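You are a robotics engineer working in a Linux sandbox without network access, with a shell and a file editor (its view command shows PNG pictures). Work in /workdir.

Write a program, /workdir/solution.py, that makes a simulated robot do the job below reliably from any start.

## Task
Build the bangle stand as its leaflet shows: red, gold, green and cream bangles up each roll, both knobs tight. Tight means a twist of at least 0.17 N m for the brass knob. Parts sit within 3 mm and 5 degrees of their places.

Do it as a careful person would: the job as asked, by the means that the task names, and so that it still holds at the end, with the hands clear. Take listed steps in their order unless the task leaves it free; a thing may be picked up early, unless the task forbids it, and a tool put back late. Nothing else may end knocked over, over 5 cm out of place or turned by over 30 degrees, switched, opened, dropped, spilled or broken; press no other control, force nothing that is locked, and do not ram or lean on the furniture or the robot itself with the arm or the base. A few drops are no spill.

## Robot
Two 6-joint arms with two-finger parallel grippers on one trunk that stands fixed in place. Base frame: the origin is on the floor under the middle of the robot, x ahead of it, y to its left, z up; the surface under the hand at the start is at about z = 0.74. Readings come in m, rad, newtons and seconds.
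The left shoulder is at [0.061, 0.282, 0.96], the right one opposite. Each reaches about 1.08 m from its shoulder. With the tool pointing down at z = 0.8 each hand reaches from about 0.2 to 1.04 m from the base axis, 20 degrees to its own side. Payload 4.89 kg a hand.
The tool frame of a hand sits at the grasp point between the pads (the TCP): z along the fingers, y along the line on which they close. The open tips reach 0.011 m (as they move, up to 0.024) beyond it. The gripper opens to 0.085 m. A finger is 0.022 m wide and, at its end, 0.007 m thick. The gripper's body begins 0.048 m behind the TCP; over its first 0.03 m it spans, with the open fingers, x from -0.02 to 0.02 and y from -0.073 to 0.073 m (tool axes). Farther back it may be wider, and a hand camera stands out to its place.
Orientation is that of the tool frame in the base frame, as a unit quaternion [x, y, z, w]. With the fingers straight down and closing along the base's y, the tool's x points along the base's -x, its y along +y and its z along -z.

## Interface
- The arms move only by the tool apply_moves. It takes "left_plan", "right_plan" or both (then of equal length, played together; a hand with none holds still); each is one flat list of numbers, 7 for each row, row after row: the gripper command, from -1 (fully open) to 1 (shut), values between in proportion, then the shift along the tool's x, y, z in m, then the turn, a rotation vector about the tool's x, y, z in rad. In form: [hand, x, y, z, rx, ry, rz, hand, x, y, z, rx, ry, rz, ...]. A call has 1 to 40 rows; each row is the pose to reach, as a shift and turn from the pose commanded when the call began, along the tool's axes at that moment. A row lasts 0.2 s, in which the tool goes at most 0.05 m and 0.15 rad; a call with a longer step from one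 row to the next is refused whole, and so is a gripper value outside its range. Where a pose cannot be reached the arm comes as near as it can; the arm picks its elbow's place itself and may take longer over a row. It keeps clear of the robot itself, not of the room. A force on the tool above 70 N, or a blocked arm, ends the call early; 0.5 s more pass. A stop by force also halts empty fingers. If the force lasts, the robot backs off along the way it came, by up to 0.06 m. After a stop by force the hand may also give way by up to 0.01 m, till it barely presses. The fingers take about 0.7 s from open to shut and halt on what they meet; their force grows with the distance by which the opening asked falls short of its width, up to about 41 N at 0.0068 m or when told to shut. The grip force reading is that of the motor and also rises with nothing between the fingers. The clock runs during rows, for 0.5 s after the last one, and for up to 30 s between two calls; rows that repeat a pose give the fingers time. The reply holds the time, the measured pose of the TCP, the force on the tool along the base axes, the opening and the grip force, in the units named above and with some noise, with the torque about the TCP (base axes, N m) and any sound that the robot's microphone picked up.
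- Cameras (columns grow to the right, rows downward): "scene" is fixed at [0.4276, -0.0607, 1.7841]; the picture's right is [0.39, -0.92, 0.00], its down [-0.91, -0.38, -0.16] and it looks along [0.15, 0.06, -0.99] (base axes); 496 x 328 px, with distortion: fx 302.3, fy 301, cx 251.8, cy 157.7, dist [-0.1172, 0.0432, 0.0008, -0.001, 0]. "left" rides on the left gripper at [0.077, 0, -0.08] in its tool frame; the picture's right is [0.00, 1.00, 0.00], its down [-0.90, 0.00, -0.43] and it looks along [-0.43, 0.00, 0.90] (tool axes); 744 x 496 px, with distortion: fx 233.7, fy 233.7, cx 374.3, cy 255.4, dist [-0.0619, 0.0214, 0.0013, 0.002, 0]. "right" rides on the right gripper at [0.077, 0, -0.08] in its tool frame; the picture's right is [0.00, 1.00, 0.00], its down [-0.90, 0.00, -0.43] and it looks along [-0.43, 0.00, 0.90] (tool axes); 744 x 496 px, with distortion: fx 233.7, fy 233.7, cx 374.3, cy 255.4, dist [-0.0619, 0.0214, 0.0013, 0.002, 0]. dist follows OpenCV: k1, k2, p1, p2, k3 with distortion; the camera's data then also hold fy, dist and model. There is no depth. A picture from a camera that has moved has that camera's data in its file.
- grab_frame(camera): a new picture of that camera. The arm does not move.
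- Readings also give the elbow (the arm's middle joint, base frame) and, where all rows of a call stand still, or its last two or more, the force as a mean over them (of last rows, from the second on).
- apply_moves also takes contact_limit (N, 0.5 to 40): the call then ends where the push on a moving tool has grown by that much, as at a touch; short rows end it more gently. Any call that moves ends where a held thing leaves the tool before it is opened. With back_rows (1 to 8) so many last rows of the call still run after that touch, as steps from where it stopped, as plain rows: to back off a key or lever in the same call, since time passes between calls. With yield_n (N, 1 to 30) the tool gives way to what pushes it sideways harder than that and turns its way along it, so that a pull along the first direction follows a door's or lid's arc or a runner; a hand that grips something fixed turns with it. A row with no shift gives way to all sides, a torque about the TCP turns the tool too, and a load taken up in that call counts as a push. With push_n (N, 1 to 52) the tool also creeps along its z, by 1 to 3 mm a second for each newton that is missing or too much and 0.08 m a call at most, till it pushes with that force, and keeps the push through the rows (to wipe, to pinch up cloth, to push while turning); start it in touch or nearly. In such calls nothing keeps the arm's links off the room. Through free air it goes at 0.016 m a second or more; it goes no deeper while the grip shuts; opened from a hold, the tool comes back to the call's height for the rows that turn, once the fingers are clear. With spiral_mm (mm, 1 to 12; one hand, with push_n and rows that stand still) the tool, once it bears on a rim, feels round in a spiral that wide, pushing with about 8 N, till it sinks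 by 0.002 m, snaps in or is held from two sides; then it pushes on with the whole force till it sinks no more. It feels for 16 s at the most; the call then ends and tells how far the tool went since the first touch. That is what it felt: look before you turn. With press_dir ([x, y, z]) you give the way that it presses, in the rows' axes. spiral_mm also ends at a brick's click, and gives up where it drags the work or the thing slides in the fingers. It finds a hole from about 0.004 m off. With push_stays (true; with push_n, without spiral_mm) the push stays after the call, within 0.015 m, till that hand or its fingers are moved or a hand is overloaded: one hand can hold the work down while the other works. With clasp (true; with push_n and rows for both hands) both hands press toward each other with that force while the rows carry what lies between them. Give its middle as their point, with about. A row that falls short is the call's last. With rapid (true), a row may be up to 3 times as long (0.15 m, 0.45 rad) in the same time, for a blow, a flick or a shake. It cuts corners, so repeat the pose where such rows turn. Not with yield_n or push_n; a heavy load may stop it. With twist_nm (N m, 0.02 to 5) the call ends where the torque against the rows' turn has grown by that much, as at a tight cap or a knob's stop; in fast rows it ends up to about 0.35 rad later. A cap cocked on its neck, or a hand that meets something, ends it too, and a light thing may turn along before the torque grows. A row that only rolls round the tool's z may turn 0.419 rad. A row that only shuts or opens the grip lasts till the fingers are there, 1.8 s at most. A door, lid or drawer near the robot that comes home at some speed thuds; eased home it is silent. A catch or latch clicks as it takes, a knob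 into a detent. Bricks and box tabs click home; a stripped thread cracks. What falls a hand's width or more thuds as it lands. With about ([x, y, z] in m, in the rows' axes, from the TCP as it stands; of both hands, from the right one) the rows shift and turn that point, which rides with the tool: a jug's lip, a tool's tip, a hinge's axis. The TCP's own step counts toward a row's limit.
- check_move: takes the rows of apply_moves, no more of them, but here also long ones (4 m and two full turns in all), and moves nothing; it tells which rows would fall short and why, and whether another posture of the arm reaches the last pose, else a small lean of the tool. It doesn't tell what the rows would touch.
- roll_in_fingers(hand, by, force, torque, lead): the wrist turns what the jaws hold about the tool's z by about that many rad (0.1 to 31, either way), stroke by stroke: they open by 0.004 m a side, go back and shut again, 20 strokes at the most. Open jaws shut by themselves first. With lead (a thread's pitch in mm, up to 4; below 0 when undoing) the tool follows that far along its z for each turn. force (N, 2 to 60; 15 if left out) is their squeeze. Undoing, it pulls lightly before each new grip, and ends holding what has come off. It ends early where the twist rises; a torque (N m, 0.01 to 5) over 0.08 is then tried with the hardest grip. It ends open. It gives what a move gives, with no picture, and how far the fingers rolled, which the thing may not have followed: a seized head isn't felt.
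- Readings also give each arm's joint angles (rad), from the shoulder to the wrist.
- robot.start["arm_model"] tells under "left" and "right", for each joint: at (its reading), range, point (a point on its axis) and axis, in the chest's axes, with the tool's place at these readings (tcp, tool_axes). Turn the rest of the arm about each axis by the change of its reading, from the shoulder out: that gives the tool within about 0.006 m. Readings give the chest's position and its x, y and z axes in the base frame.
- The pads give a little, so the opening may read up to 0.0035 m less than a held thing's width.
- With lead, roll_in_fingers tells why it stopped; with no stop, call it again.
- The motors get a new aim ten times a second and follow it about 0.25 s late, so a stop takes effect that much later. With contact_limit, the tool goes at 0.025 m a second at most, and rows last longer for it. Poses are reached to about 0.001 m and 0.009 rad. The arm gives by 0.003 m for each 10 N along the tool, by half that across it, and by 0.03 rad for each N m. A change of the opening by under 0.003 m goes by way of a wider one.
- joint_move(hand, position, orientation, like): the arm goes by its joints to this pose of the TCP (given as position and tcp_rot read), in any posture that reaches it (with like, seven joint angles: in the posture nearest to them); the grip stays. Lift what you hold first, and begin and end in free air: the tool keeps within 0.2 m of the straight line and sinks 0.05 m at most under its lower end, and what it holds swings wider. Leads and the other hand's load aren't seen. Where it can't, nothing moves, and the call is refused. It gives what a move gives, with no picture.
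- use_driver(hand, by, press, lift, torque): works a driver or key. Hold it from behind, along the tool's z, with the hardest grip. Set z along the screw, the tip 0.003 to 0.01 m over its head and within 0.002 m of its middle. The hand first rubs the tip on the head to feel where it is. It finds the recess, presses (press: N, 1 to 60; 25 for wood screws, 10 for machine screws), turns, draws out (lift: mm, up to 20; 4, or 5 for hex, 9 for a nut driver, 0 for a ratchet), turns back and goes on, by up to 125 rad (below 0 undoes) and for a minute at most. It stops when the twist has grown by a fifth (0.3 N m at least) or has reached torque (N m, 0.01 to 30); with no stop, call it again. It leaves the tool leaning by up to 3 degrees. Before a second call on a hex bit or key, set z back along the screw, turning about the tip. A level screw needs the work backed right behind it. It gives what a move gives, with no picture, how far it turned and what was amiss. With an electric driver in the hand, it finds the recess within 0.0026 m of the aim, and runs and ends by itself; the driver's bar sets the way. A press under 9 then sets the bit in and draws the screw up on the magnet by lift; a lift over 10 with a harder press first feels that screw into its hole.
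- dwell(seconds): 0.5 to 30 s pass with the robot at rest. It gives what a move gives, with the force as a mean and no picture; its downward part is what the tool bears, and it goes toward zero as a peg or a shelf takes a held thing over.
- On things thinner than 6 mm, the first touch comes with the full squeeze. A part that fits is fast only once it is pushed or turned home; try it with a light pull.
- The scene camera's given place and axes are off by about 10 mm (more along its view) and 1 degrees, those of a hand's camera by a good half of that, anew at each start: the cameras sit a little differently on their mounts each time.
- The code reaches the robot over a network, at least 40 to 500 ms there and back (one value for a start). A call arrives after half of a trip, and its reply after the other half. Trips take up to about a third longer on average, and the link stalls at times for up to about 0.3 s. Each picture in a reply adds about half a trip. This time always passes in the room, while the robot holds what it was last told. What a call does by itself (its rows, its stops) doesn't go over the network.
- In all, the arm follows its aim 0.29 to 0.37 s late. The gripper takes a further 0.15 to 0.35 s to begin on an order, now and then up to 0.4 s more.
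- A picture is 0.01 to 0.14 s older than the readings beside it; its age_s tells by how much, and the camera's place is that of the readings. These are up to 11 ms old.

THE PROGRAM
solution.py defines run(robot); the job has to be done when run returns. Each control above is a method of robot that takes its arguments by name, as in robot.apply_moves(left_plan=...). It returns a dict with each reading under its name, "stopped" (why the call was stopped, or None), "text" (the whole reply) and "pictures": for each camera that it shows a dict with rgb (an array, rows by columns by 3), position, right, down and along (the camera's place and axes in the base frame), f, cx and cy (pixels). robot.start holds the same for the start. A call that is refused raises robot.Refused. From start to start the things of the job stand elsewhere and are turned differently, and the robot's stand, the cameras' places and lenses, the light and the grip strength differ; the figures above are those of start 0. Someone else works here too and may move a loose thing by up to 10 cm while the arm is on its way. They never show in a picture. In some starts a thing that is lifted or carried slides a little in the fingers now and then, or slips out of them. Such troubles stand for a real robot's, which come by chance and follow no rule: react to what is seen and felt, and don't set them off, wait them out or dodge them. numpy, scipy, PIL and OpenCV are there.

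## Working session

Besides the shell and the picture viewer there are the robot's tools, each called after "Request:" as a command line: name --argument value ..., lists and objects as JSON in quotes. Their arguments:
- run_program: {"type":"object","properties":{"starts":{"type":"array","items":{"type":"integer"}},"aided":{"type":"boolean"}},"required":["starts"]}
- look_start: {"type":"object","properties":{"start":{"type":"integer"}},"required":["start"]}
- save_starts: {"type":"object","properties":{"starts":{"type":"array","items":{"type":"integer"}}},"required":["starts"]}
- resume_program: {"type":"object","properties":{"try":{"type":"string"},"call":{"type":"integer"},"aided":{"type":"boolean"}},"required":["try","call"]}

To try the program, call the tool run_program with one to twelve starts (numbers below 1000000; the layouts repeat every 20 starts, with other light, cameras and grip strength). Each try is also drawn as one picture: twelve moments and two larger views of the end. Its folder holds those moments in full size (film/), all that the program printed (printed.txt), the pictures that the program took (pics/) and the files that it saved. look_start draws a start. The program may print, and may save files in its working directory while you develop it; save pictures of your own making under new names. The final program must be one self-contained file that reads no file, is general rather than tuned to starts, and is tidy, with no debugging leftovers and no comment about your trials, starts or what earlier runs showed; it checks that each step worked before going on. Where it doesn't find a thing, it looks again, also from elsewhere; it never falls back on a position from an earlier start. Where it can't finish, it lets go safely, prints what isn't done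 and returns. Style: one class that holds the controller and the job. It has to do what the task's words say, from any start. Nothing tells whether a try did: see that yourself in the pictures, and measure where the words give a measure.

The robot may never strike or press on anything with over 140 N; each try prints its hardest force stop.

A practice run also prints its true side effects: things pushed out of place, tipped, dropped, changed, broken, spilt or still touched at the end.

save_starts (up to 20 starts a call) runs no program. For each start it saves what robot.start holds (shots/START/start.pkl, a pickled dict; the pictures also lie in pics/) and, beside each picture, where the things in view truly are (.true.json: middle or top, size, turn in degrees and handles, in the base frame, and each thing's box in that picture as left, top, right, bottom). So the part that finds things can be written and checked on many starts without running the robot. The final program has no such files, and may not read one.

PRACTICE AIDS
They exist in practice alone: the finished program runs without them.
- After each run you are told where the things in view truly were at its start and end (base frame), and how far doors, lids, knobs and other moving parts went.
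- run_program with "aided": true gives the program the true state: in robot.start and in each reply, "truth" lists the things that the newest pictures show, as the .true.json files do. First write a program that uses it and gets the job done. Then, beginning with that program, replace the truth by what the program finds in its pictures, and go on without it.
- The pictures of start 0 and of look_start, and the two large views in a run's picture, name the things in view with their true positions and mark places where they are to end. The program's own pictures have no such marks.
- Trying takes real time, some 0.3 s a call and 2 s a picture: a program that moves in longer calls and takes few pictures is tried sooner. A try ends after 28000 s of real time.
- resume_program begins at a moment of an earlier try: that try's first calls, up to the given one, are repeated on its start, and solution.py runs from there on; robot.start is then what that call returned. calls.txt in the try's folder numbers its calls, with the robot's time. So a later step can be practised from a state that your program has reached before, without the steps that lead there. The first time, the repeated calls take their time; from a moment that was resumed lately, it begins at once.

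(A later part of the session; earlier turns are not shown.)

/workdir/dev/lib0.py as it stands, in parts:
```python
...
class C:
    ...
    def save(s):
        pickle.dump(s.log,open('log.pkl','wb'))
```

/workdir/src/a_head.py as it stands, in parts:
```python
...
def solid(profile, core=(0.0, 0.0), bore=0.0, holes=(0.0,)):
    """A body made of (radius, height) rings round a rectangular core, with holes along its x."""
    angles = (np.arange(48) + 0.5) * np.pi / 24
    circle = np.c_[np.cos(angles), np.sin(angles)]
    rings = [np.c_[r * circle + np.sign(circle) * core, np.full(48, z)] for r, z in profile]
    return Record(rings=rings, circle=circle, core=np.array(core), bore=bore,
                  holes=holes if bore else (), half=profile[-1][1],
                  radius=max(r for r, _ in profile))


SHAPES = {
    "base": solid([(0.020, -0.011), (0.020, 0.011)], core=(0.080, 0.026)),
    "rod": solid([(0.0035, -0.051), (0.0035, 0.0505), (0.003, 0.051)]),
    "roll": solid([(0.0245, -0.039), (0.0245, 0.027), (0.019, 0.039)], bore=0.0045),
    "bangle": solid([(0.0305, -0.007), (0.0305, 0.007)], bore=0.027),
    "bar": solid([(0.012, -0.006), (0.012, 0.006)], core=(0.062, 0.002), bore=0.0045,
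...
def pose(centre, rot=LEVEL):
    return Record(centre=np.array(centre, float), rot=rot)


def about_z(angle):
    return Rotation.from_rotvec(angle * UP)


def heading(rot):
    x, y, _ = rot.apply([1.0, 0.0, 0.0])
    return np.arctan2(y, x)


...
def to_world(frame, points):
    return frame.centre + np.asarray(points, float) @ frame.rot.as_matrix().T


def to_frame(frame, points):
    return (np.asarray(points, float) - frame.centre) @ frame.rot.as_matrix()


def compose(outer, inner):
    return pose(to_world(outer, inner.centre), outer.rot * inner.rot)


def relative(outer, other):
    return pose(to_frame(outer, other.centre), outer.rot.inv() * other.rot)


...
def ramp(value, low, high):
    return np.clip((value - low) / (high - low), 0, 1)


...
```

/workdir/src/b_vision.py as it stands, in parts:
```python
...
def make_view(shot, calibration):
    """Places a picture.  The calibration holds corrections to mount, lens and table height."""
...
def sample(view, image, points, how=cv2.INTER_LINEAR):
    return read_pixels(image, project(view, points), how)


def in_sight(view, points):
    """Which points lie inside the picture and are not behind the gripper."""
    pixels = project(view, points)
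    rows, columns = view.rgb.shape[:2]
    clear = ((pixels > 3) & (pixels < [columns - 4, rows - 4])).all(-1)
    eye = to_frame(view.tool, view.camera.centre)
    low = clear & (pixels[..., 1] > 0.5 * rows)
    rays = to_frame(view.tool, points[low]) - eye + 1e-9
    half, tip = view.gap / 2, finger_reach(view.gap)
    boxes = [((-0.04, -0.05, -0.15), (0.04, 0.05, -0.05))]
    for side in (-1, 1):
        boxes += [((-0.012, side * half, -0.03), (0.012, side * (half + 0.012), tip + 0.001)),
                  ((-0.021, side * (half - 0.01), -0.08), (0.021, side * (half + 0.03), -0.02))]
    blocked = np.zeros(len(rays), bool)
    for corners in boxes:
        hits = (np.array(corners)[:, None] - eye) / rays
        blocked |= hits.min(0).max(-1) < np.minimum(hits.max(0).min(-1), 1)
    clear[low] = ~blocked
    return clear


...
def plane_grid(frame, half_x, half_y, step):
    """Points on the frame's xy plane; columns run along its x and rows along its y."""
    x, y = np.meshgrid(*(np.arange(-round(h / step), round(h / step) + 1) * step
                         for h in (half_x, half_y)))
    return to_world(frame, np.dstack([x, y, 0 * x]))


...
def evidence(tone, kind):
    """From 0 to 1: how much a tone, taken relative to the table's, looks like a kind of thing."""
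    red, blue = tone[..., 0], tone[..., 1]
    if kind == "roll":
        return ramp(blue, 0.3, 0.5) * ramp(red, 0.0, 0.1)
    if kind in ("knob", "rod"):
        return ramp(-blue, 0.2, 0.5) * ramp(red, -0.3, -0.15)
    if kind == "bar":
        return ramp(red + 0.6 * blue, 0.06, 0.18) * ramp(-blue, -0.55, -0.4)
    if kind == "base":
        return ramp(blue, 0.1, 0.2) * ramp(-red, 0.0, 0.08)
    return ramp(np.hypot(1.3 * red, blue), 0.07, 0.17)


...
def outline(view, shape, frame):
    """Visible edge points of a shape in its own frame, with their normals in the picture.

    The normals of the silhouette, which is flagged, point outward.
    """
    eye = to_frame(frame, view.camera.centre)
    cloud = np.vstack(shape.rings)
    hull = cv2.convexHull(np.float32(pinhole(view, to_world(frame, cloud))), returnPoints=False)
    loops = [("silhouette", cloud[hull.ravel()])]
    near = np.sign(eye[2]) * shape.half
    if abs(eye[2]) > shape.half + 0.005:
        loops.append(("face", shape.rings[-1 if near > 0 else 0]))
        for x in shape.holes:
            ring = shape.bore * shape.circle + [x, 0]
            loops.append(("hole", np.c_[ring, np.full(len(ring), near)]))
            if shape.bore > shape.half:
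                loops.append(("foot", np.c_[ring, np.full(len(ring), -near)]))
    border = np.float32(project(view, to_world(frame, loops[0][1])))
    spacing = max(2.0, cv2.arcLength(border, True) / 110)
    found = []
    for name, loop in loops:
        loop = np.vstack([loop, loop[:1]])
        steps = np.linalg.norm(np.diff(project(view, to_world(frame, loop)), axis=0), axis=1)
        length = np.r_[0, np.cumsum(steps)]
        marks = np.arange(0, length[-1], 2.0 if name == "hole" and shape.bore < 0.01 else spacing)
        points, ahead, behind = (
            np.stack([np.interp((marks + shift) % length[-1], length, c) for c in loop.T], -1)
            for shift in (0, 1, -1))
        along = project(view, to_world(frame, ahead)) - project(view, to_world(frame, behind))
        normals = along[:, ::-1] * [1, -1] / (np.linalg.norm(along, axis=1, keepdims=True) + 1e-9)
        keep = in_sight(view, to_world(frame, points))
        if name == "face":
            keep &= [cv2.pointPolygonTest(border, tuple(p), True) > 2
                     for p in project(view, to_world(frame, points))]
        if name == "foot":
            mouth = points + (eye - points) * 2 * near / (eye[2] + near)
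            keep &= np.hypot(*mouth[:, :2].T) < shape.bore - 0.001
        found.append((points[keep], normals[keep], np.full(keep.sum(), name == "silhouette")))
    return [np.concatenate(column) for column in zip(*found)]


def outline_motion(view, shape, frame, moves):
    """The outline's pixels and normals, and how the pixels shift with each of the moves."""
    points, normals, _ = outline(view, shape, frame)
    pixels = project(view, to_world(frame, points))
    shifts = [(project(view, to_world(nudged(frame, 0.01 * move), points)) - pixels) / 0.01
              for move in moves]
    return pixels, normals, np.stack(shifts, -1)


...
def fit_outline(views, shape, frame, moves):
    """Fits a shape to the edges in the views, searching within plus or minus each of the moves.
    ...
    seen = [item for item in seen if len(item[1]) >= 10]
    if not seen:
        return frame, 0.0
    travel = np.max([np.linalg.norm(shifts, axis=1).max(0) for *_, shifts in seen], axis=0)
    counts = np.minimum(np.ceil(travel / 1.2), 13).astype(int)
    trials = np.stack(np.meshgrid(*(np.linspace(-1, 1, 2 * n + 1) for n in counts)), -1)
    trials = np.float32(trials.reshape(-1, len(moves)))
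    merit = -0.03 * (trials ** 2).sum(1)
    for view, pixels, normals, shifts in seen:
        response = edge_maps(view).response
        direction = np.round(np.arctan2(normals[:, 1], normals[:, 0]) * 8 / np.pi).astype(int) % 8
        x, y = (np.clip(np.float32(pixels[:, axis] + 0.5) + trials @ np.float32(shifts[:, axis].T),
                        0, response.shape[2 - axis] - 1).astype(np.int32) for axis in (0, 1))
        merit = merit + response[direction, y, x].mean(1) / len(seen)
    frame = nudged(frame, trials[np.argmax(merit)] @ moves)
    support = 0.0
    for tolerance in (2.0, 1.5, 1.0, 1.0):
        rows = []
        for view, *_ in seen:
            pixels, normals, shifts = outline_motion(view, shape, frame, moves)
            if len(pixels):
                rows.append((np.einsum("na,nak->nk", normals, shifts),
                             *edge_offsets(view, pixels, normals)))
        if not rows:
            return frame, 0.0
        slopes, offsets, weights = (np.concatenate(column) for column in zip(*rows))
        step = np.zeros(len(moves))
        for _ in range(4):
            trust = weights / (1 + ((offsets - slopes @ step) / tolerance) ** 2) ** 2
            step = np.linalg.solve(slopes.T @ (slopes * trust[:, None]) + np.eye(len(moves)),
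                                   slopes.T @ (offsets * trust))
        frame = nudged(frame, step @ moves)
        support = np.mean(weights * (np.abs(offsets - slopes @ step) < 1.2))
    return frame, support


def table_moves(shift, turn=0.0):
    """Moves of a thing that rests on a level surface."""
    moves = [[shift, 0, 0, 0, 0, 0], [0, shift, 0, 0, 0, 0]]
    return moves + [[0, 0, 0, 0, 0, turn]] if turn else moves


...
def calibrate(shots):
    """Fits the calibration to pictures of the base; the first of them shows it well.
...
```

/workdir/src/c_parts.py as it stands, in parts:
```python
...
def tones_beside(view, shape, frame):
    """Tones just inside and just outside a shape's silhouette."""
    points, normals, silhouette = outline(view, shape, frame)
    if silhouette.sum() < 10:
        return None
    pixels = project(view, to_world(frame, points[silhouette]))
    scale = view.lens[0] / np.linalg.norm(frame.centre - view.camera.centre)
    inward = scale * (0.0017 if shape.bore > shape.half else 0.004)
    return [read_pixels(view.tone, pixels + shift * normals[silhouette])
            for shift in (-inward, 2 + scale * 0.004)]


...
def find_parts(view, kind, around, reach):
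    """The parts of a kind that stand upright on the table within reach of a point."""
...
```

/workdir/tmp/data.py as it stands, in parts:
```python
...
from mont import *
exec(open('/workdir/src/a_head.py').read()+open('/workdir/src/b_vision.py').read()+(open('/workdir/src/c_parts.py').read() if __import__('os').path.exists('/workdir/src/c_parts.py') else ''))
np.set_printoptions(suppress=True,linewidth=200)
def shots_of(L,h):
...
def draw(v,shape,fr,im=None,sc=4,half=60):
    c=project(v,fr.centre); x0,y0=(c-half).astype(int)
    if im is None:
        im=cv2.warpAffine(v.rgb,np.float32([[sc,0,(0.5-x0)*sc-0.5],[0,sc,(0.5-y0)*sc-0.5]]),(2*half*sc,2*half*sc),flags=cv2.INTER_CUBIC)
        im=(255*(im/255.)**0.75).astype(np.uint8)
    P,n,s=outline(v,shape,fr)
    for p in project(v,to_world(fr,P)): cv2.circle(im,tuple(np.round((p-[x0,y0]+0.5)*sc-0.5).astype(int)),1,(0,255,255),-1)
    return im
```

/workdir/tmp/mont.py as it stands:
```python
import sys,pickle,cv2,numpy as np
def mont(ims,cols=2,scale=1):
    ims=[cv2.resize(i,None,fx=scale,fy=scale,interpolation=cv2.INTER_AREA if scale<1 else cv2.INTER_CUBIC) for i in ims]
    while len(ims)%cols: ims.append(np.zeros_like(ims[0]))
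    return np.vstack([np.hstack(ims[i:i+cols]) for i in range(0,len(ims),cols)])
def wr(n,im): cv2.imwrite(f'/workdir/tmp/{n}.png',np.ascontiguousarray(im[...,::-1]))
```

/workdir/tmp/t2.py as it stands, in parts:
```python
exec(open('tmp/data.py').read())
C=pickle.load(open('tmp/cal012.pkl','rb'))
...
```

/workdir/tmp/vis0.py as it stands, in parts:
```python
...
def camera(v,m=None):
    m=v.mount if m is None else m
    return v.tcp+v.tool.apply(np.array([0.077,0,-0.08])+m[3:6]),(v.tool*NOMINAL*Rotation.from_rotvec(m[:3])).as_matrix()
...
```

View /workdir/tmp/a.png

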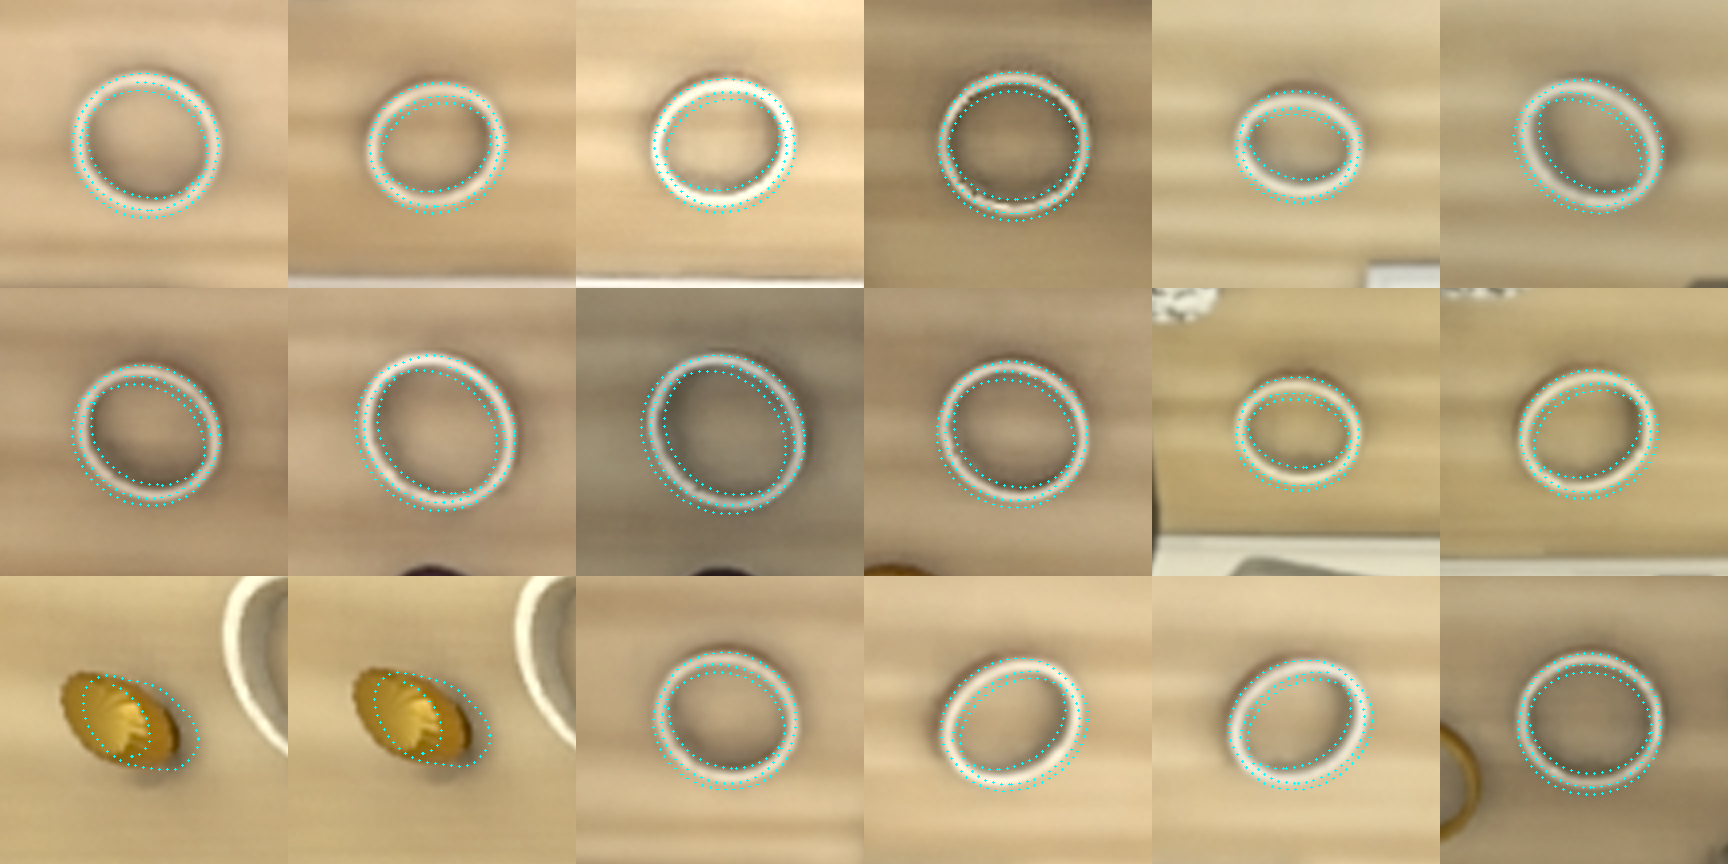

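```bash
cd /workdir; python - <<'E'
s=open('src/b_vision.py').read()
s=s.replace('''    """Visible edge points of a shape in its own frame, with their normals in the picture.

    The normals of the silhouette, which is flagged, point outward.
    """''','''    """Visible edge points of a shape in its own frame: normals in the picture, weights and flags.

    The flags mark the silhouette, whose normals point outward.  A thin ring is best told by its rim.
    """''')
s=s.replace('''            if shape.bore > shape.half:
                loops''','''            if shape.thin:
                loops''')
s=s.replace('''        if name == "face":
            keep &= [cv2.pointPolygonTest''','''        if name == "face" and not shape.thin:
            keep &= [cv2.pointPolygonTest''')
s=s.replace('''        found.append((points[keep], normals[keep], np.full(keep.sum(), name == "silhouette")))''','''        weight = 1.0 if name in ("hole", "face" if shape.thin else "silhouette") else 0.3
        found.append((points[keep], normals[keep], np.full(keep.sum(), weight),
                      np.full(keep.sum(), name == "silhouette")))''')
s=s.replace('''name == "hole" and shape.bore < 0.01''','''name == "hole" and not shape.thin''')
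s=s.replace('''    """The outline's pixels and normals, and how the pixels shift with each of the moves."""
    points, normals, _ = outline''','''    """The outline's pixels, normals and weights, and how the pixels shift with each move."""
    points, normals, weights, _ = outline''')
s=s.replace("return pixels, normals, np.stack(shifts, -1)","return pixels, normals, weights, np.stack(shifts, -1)")
s=s.replace("for view, pixels, normals, shifts in seen:","for view, pixels, normals, weights, shifts in seen:")
s=s.replace("response[direction, y, x].mean(1) / len(seen)","response[direction, y, x] @ weights / weights.sum() / len(seen)")
s=s.replace("            pixels, normals, shifts = outline_motion","            pixels, normals, weights, shifts = outline_motion")
s=s.replace('''normals, shifts),
                             *edge''','''normals, shifts), weights,
                             *edge''')
s=s.replace("slopes, offsets, weights = (np","slopes, weights, offsets, clarity = (np")
s=s.replace("trust = weights / (1","trust = weights * clarity / (1")
s=s.replace("support = np.mean(weights * (np.abs(offsets - slopes @ step) < 1.2))","support = np.average(clarity * (np.abs(offsets - slopes @ step) < 1.2), weights=weights)")
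s=s.replace("    if shape.bore > shape.half:\n        inside","    if shape.thin:\n        inside")
open('src/b_vision.py','w').write(s)
s=open('src/a_head.py').read()
s=s.replace("radius=max(r for r, _ in profile))","radius=max(r for r, _ in profile), thin=bore > profile[-1][1])")
open('src/a_head.py','w').write(s)
s=open('src/c_parts.py').read()
s=s.replace("points, normals, silhouette = outline","points, normals, _, silhouette = outline").replace("if shape.bore > shape.half else","if shape.thin else")
open('src/c_parts.py','w').write(s)
s=open('tmp/data.py').read()
s=s.replace("P,n,s=outline","P,n,w,s=outline")
open('tmp/data.py','w').write(s)
E
python tmp/t2.py 20 21 22 23 24 25 26 27 28 29 | tail -8 | cut -c1-200 | tail -7
cat > tmp/t3.py <<'E'
exec(open('tmp/data.py').read())
NAME={'bangle':'bangle','roll':'flocked roll','knob':'brass knob','bar':'carrying bar'}
ims={k:[] for k in NAME}; E={k:[] for k in NAME}; C={}
for s in [1,2,3,4,6,8,11,15]:
    L=pickle.load(open(f'runs/011_start{s}/log.pkl','rb'))
    for h in ['left','right']:
        S=shots_of(L,h); r=calibrate([S[4]]+S[:4]+S[5:6]+[S[4]])
        if r is None: print('fail',s,h); continue
        C[s,h]=r[0]; prev=None
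        for x in S[6:]:
            if not x.tag.startswith(('look','pre')): continue
            v=make_view(x,r[0]); k=[k for k in NAME if x.tag.endswith(NAME[k])][0]
            t=min((t for t in x.truth if t['name']==NAME[k]),key=lambda t:np.hypot(*(v.tool.centre[:2]-t['centre'][:2])))
            P=find_parts(v,k,np.array(t['centre']),0.1); P=[p for p in P if np.hypot(*(p.pose.centre[:2]-t['centre'][:2]))<0.02]
            if not P: print('miss',s,h,x.tag); continue
            p=max(P,key=lambda p:p.score)
            if x.tag.startswith('pre'):
                ims[k].append(draw(v,SHAPES[k],p.pose,sc=8 if k=='knob' else 2,half=25 if k=='knob' else 100))
                E[k].append([p.score,*((p.pose.centre[:2]-t['centre'][:2])*1e3),*((p.pose.centre[:2]-prev)*1e3)])
            prev=p.pose.centre[:2]
pickle.dump(C,open('tmp/cal011.pkl','wb'))
for k in NAME: print(k,len(E[k]),'min',np.min(E[k],0).round(2),'mean',np.mean(E[k],0).round(2),'sd',np.std(E[k],0).round(2))
wr('a',mont(ims['knob'][:4]+ims['roll'][:4]+ims['bar'][:4],4))
E
python tmp/t3.py
```

```text
roll 94 [[0.84, 0.99, 1.0, 1.0], [0.12, 0.49, 0.87, 1.13]] 3 [(0.48, 29, [0.79, 0.32]), (0.49, 29, [0.79, 0.32]), (0.49, 29, [0.79, 0.32])]
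knob 68 [[0.91, 0.99, 1.0, 1.0], [0.17, 0.64, 1.3, 2.08]] 14 [(0.36, 22, [0.65, -0.01]), (0.39, 21, [0.72, 0.08]), (0.43, 24, [0.65, 0.0]), (0.59, 29, [0.69, 0.08])]
bar 38 [[0.76, 0.99, 1.0, 1.0], [0.18, 0.55, 0.96, 1.35]] 12 [(0.42, 28, [0.46, 0.38]), (0.46, 24, [0.46, 0.43]), (0.48, 29, [0.46, 0.48]), (0.76, 23, [0.48, -0.1])]
red 62 [0.99 0.   0.   0.01] 0.48 1
gold 66 [0. 1. 0. 0.] 0.69 0
green 68 [0.   0.01 0.95 0.05] 0.65 0
cream 64 [0. 0. 0. 1.] 1.0 0
miss 1 left pre bangle
miss 3 left pre bangle
miss 3 left pre bangle
miss 8 left pre bangle
miss 11 left pre bangle
miss 15 left pre bangle
miss 15 right pre bangle
bangle 19 min [ 0.42 -1.91 -0.7  -0.57 -0.69] mean [ 0.82 -0.82 -0.01 -0.2  -0.15] sd [0.13 0.54 0.33 0.24 0.24]
roll 5 min [ 0.96 -0.67 -0.68 -0.43 -0.19] mean [ 0.96 -0.41  0.11 -0.13 -0.05] sd [0.01 0.22 0.43 0.19 0.17]
knob 13 min [ 0.65 -2.21 -0.68 -0.55 -0.35] mean [ 0.86 -0.31  0.12 -0.22  0.09] sd [0.1  0.67 0.39 0.22 0.26]
bar 5 min [ 0.3  -0.4  -0.69 -0.15 -0.14] mean [ 0.76 -0.12 -0.05  0.33  0.07] sd [0.24 0.14 0.42 0.3  0.17]
```

View /workdir/tmp/a.png

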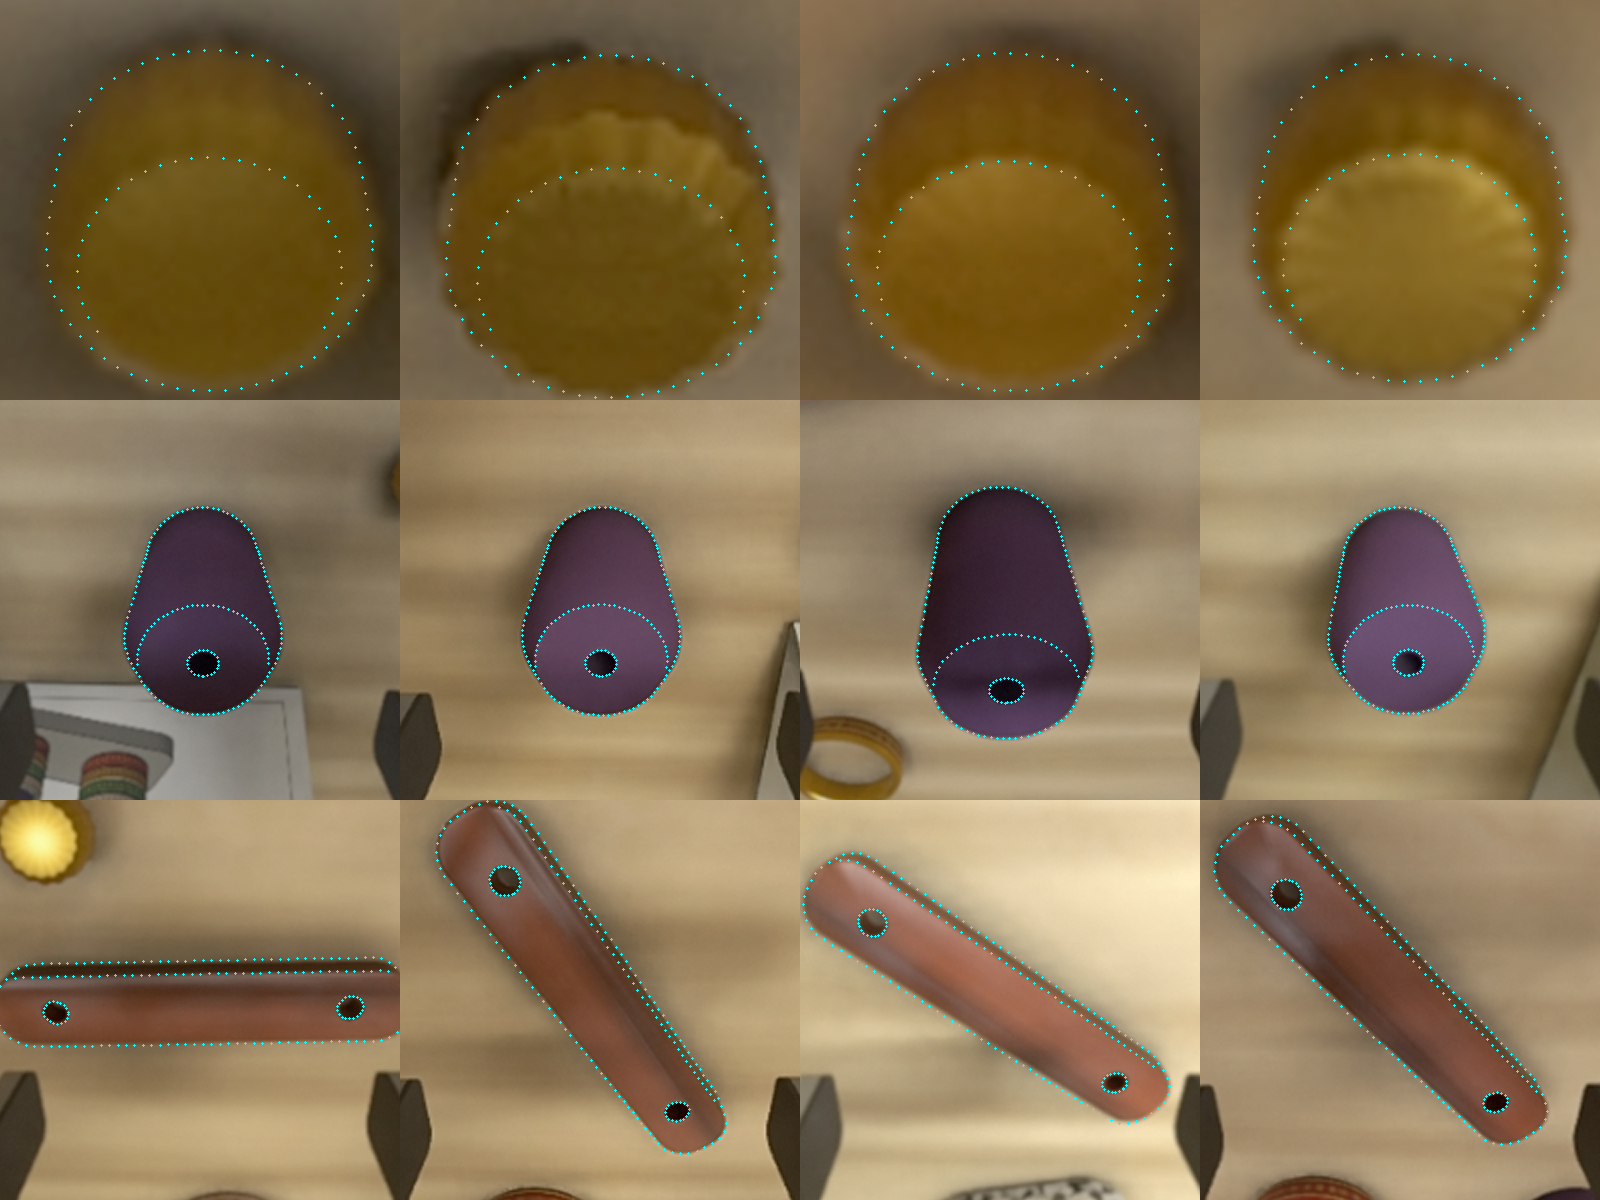

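```bash
cd /workdir; cat > tmp/t4.py <<'E'
exec(open('tmp/data.py').read())
NAME={'bangle':'bangle','roll':'flocked roll','knob':'brass knob','bar':'carrying bar'}
C=pickle.load(open('tmp/cal011.pkl','rb'))
H=[]
for (s,h),cal in C.items():
    L=pickle.load(open(f'runs/011_start{s}/log.pkl','rb')); S=shots_of(L,h)
    for x in S:
        if x.tag=='pre bangle':
            v=make_view(x,cal); t=min((t for t in x.truth if t['name']=='bangle'),key=lambda t:np.hypot(*(v.tool.centre[:2]-t['centre'][:2])))
            fr=pose([*t['centre'][:2],0.007]); hole=sample(v,v.tone,plane_grid(fr,0.009,0.009,0.003)).mean((0,1)); f2,sup=fit_outline([v],SHAPES['bangle'],fr,table_moves(0.006))
            i,o=tones_beside(v,SHAPES['bangle'],f2)
            H.append([*hole,*np.median(o,0),sup])
print(np.array(H).round(2)[np.argsort(np.array(H)[:,2])])
C=pickle.load(open('tmp/cal012.pkl','rb')); E={k:[] for k in NAME}
for (s,h),(cal,st) in C.items():
    L=pickle.load(open(f'runs/012_start{s}/log.pkl','rb')); S=shots_of(L,h)
    for x in S:
        v=make_view(x,cal)
        for t in x.truth:
            k=[k for k in NAME if NAME[k]==t['name']]
            if not k: continue
            k=k[0]; fr=pose([*t['centre'][:2],SHAPES[k].half],about_z(np.radians(t['yaw']))); d=fr.centre-v.camera.centre; tan=np.hypot(*d[:2])/-d[2]
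            if tan>1 or in_sight(v,to_world(fr,np.vstack(SHAPES[k].rings))).mean()<1: continue
            f2,sup=fit_outline([v],SHAPES[k],fr,table_moves(0.004,0.05 if k=='bar' else 0)); e=(f2.centre-fr.centre)[:2]*1e3
            if np.hypot(*e)<3: E[k].append([tan,e@d[:2]/np.hypot(*d[:2]),*e])
for k,e in E.items():
    e=np.array(e); print(k,len(e),[(a,e[(e[:,0]>a)&(e[:,0]<a+0.2),1].mean().round(2).item()) for a in (0,.2,.4,.6,.8)],e[:,2:].mean(0).round(2),e[:,2:].std(0).round(2))
E
python tmp/t4.py
```

```text
[[ 0.2  -0.23 -1.13  0.03 -0.03 -0.36  0.96]
 [ 0.05 -0.27 -1.06  0.   -0.03 -0.48  0.95]
 [ 0.08 -0.22 -0.97  0.02 -0.05 -0.35  0.92]
 [ 0.09 -0.22 -0.91  0.02 -0.04 -0.47  0.86]
 [ 0.06 -0.15 -0.78  0.03 -0.04 -0.41  0.93]
 [ 0.01 -0.1  -0.74  0.02 -0.05 -0.51  0.82]
 [ 0.01 -0.1  -0.73  0.01 -0.02 -0.42  0.94]
 [ 0.    0.   -0.67  0.03 -0.03 -0.61  0.97]
 [ 0.04 -0.08 -0.59  0.02 -0.04 -0.2   0.95]
 [ 0.02 -0.04 -0.56  0.03 -0.07 -0.31  0.83]
 [ 0.03  0.01 -0.52  0.02 -0.01 -0.54  0.91]
 [ 0.03 -0.07 -0.46  0.01 -0.03 -0.15  0.96]
 [ 0.01 -0.01 -0.42  0.02 -0.03 -0.22  0.76]
 [ 0.02 -0.08 -0.42 -0.   -0.02 -0.02  0.93]
 [ 0.01 -0.02 -0.37  0.   -0.01 -0.17  0.89]
 [ 0.01 -0.06 -0.36  0.01 -0.02 -0.07  0.95]
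 [-0.02  0.02 -0.34 -0.   -0.   -0.5   0.91]
 [ 0.01 -0.01 -0.28  0.   -0.02 -0.2   0.71]
 [ 0.   -0.01 -0.26  0.   -0.02 -0.22  0.74]
 [ 0.01  0.03 -0.25  0.01  0.   -0.21  0.75]
 [ 0.01 -0.04 -0.24  0.02 -0.05 -0.37  0.81]
 [-0.01 -0.01 -0.21  0.   -0.01 -0.14  0.83]
 [-0.01 -0.01 -0.19 -0.   -0.01 -0.13  0.83]
 [-0.02  0.   -0.19 -0.   -0.01 -0.2   0.83]
 [ 0.01 -0.01 -0.18 -0.   -0.   -0.04  0.92]
 [-0.02  0.01 -0.18 -0.01 -0.01 -0.19  0.84]]
bangle 465 [(0, -0.05), (0.2, -0.07), (0.4, -0.36), (0.6, -0.53), (0.8, -0.7)] [-0.14  0.07] [0.53 0.58]
roll 114 [(0, -0.08), (0.2, 0.02), (0.4, -0.14), (0.6, -0.09), (0.8, -0.33)] [-0.    0.02] [0.38 0.41]
knob 135 [(0, 0.17), (0.2, 0.45), (0.4, 0.3), (0.6, -0.06), (0.8, -0.33)] [-0.08  0.02] [0.38 0.49]
bar 80 [(0, 0.14), (0.2, -0.21), (0.4, -0.38), (0.6, -0.3), (0.8, -0.21)] [-0.1  -0.03] [0.4  0.35]
```

```bash
cd /workdir; python - <<'E'
s=open('src/b_vision.py').read()
s=s.replace('''    return ramp(np.hypot(1.3 * red, blue), 0.07, 0.17)
''','''    warm_shade = ramp(-tone[..., 2], 0.3, 1.1)
    red = red - np.clip(red, 0, 0.12 * warm_shade)
    blue = blue - np.clip(blue, -0.28 * warm_shade, 0)
    return ramp(np.hypot(1.3 * red, blue), 0.07, 0.17)
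''')
open('src/b_vision.py','w').write(s)
E
cat > tmp/t5.py <<'E'
exec(open('tmp/data.py').read())
L=pickle.load(open('runs/004_start0/log.pkl','rb')); S=shots_of(L,'right')
cal,top=calibrate([S[4]]+S[:4]+S[5:14]); print(cal.round(4)); np.save('tmp/cal0r.npy',cal)
for r in ['005','006','007','008','009','010']:
    try: L=pickle.load(open(f'runs/{r}_start0/log.pkl','rb'))
    except Exception as e: print(r,'none'); continue
    print(r,[(i,l['hand'][0],l['tag']) for i,l in enumerate(L) if l['hand']=='right'][:40])
E
python tmp/t5.py
```

```text
[-0.0002  0.004  -0.0004 -0.0052  0.0116 -0.0013 -0.3373 -0.336   0.2048 -0.0002]
005 [(0, 'r', 'preroll'), (1, 'r', 'griproll'), (2, 'r', 'heldroll'), (3, 'r', 'over'), (4, 'r', 'seated'), (5, 'r', 'after'), (18, 'r', 'prebangle'), (19, 'r', 'gripbangle'), (20, 'r', 'heldbangle'), (21, 'r', 'over'), (22, 'r', 'seated'), (23, 'r', 'after'), (24, 'r', 'prebangle'), (25, 'r', 'gripbangle'), (26, 'r', 'heldbangle'), (27, 'r', 'over'), (28, 'r', 'seated'), (29, 'r', 'after'), (30, 'r', 'prebangle'), (31, 'r', 'gripbangle'), (32, 'r', 'heldbangle'), (33, 'r', 'over'), (34, 'r', 'seated'), (35, 'r', 'after'), (42, 'r', 'prebangle'), (43, 'r', 'gripbangle'), (44, 'r', 'heldbangle'), (45, 'r', 'over'), (46, 'r', 'seated'), (47, 'r', 'after')]
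006 [(0, 'r', 'prebar'), (1, 'r', 'gripbar'), (2, 'r', 'heldbar'), (3, 'r', 'over'), (4, 'r', 'seated'), (5, 'r', 'after'), (6, 'r', 'preknob'), (7, 'r', 'gripknob'), (8, 'r', 'heldknob'), (9, 'r', 'over'), (10, 'r', 'seated')]
007 [(0, 'r', 'heldbar'), (1, 'r', 't'), (2, 'r', 't'), (3, 'r', 'heldknob'), (4, 'r', 't')]
008 [(0, 'r', 't'), (1, 'r', 't'), (2, 'r', 'heldknob'), (3, 'r', 't')]
009 [(0, 'r', 't'), (1, 'r', 't'), (2, 'r', 't'), (3, 'r', 't')]
010 [(0, 'r', 't'), (1, 'r', 't'), (2, 'r', 't'), (3, 'r', 't'), (4, 'r', 't'), (5, 'r', 't'), (6, 'r', 't'), (7, 'r', 't'), (8, 'r', 't'), (9, 'r', 't'), (10, 'r', 't'), (11, 'r', 't'), (12, 'r', 't'), (13, 'r', 't'), (14, 'r', 't')]
```

```bash
cd /workdir; cat > tmp/t5.py <<'E'
exec(open('tmp/data.py').read())
cal=np.load('tmp/cal0r.npy')
A=shots_of(pickle.load(open('runs/005_start0/log.pkl','rb')),'right')+shots_of(pickle.load(open('runs/006_start0/log.pkl','rb')),'right')
ims=[]
for i,x in enumerate(A):
    if not x.tag.startswith('grip'): continue
    k=x.tag[4:]; sh=SHAPES[k]; v=make_view(x,cal); v0=make_view(A[i-1],cal)
    f0=pose([*v.tool.centre[:2],sh.half],about_z(heading(v.tool.rot)))
    fp,sp=fit_outline([v0],sh,f0,table_moves(0.005,0.05 if k=='bar' else 0))
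    f,s=fit_outline([v],sh,f0,table_moves(0.005,0.05 if k=='bar' else 0)); h=relative(v.tool,f)
    print(k,'pre',(to_frame(v.tool,fp.centre)*1e3).round(2),round(sp,2),'grip',(h.centre*1e3).round(2),round(s,2))
    for y in A[i:i+3]:
        w=make_view(y,cal); X,Y,Z=w.tool.rot.as_matrix().T; t0=time.time()
        g,s=fit_outline([w],sh,compose(w.tool,h),[np.r_[X*0.008,0,0,0],np.r_[Z*0.008,0,0,0],np.r_[0,0,0,Y*0.25]]); r=relative(w.tool,g)
        print('   ',y.tag,(r.centre*1e3).round(2),np.degrees((r.rot*h.rot.inv()).as_rotvec()).round(1),round(s,2),round(time.time()-t0,2))
    if len(ims)<2 or i>=24: ims.append(draw(w,sh,g,sc={'knob':6,'bar':2}.get(k,3),half={'knob':45,'bar':135}.get(k,90)))
wr('a',mont(ims,3))
E
python tmp/t5.py
```

```text
roll pre [ 0.14  0.33 23.98] 0.96 grip [ 0.16  0.07 23.98] 0.93
    griproll [ 0.83  0.07 22.9 ] [ 0.  -0.3  0. ] 0.95 0.1
    heldroll [ 0.75  0.07 22.95] [-0.  -0.3 -0. ] 0.95 0.07
    over [ 0.78  0.07 22.89] [ 0.  -0.3  0. ] 0.95 0.07
bangle pre [ 0.9  -0.53 15.25] 0.94 grip [ 0.92  0.12 15.25] 0.73
    gripbangle [ 0.75  0.12 16.04] [ 0.  -2.7 -0. ] 0.72 0.13
    heldbangle [ 1.33  0.12 15.49] [-0.  -1.7  0. ] 0.78 0.09
    over [ 1.2   0.12 15.62] [ 0. -2. -0.] 0.8 0.09
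bangle pre [ 0.7  -0.19 16.07] 0.86 grip [ 0.27 -0.07 16.07] 0.77
    gripbangle [-0.34 -0.07 17.14] [ 0.  -1.2 -0. ] 0.81 0.1
    heldbangle [ 0.17 -0.07 16.47] [-0.  -0.2  0. ] 0.85 0.1
    over [ 1.15 -0.07 16.83] [-0.  -3.8 -0. ] 0.72 0.1
bangle pre [ 0.29 -0.55 16.51] 0.78 grip [-0.05  0.07 16.51] 0.74
    gripbangle [-0.49  0.07 17.33] [-0.  -1.5  0. ] 0.77 0.09
    heldbangle [-0.1   0.07 16.83] [0.  0.6 0. ] 0.8 0.09
    over [ 1.09  0.07 17.13] [ 0.  -3.7  0. ] 0.77 0.09
bangle pre [ 0.23  0.16 15.97] 0.95 grip [-0.04  0.15 15.97] 0.82
    gripbangle [-0.35  0.15 16.4 ] [-0. -1. -0.] 0.76 0.09
    heldbangle [ 0.66  0.15 15.95] [-0.  -1.8  0. ] 0.76 0.09
    over [ 0.44  0.15 16.18] [ 0.  -2.1  0. ] 0.76 0.09
bar pre [-1.   -0.69 20.24] 0.97 grip [-0.97 -0.41 20.24] 0.86
    gripbar [-0.83 -0.41 23.17] [-0.   2.5 -0. ] 0.89 0.06
    heldbar [-0.69 -0.41 23.35] [-0.   2.8  0. ] 0.94 0.06
    over [-0.67 -0.41 24.22] [-0.   3.7 -0. ] 0.82 0.06
knob pre [-0.84  0.11 19.31] 0.9 grip [-0.42 -0.02 19.31] 0.88
    gripknob [-0.87 -0.02 19.97] [-0.   1.7 -0. ] 0.89 0.05
    heldknob [-0.9  -0.02 19.72] [ 0.   1.4 -0. ] 0.91 0.05
    over [-0.34 -0.02 18.55] [ 0.   2.8 -0. ] 0.87 0.05
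```

View /workdir/tmp/a.png

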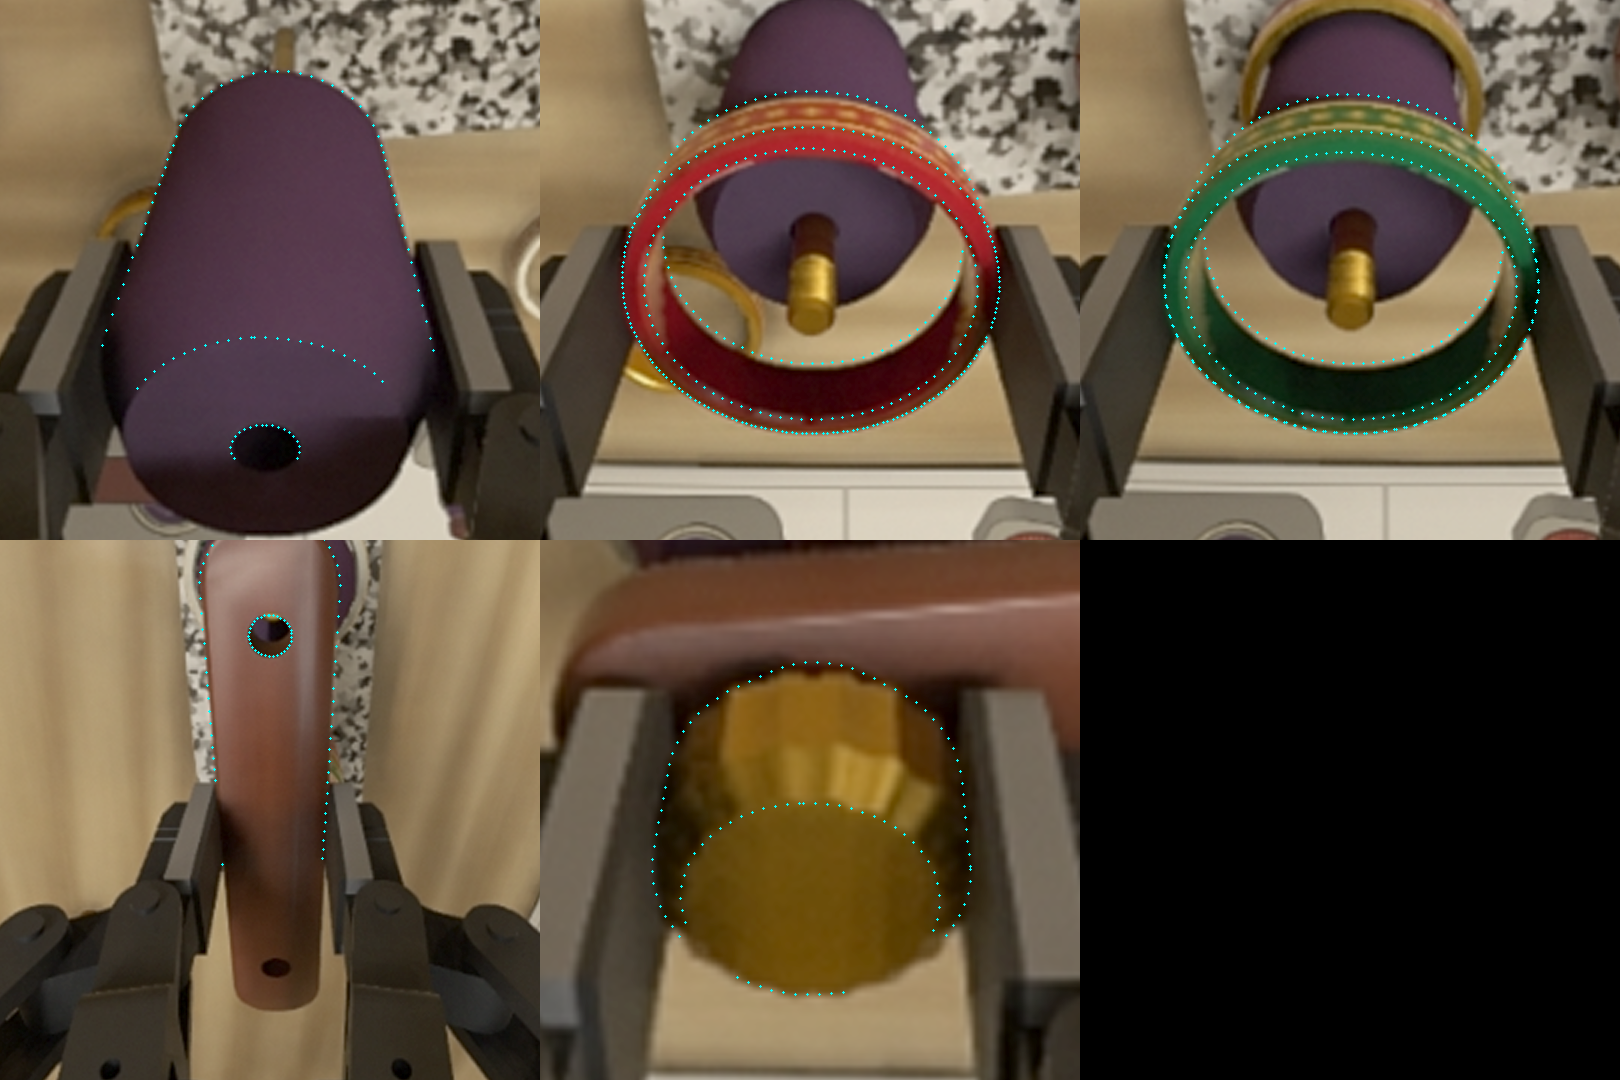

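```bash
cd /workdir; python - <<'E'
s=open('src/b_vision.py').read()
a=s.index("    boxes = [((-0.04"); b=s.index("    blocked = np.zeros")
s=s[:a]+'''    boxes = [((-0.02, -0.05, -0.15), (0.02, 0.05, -0.05)),
             ((-0.038, -0.04, -0.15), (0.038, 0.04, -0.07))]
    for side in (-1, 1):
        boxes += [((-0.012, side * (half + 0.001), -0.02), (0.012, side * (half + 0.009), tip)),
                  ((-0.019, side * (half + 0.006), -0.06), (0.019, side * (half + 0.03), -0.02))]
'''+s[b:]
open('src/b_vision.py','w').write(s)
E
cat > tmp/t6.py <<'E'
exec(open('tmp/data.py').read())
cal=np.load('tmp/cal0r.npy')
L4=pickle.load(open('runs/004_start0/log.pkl','rb')); print([(i,l['tag'],l['last']['right_finger_gap']) for i,l in enumerate(L4)][14:])
A=shots_of(pickle.load(open('runs/005_start0/log.pkl','rb')),'right')+shots_of(pickle.load(open('runs/006_start0/log.pkl','rb')),'right')
ims=[]
for i in [0,7,31,37]:
    v=make_view(A[i],cal); r,c=np.mgrid[0:496,0:744]
    pts=cv2.undistortPoints(np.float32(np.c_[c.ravel(),r.ravel()])[:,None],np.array([[v.lens[0],0,v.lens[2]],[0,v.lens[1],v.lens[3]],[0,0,1]]),v.lens[4:]).reshape(496,744,2)
    m=in_sight(v,to_world(v.camera,np.dstack([pts,np.ones((496,744))])*0.5)).astype(np.uint8)
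    im=(255*(v.rgb/255.)**0.6).astype(np.uint8); im[cv2.morphologyEx(m,cv2.MORPH_GRADIENT,np.ones((2,2)))>0]=(0,255,255); ims.append(im[230:])
wr('a',mont(ims,2))
ims=[]
for i,k in [(7,'bangle'),(25,'bangle'),(37,'knob')]:
    v=make_view(A[i],cal); sh=SHAPES[k]
    f,s=fit_outline([make_view(A[i-1],cal)],sh,pose([*v.tool.centre[:2],sh.half]),table_moves(0.005)); c=to_frame(v.tool,f.centre); c[1]=0; f=pose(to_world(v.tool,c))
    ims.append(draw(v,sh,f,sc=5 if k=='bangle' else 10,half=66 if k=='bangle' else 33))
wr('b',mont(ims,3))
E
python tmp/t6.py
```

```text
[(14, 'roll', 0.0853), (15, 'roll', 0.0853), (16, 'bangle', 0.0853), (17, 'bangle', 0.0853), (18, 'knob', 0.0853), (19, 'knob', 0.0853), (20, 'bar', 0.0853), (21, 'gap', 0.0701), (22, 'gap', 0.0601), (23, 'gap', 0.0449), (24, 'gap', 0.0252), (25, 'gap', 0.0)]
```

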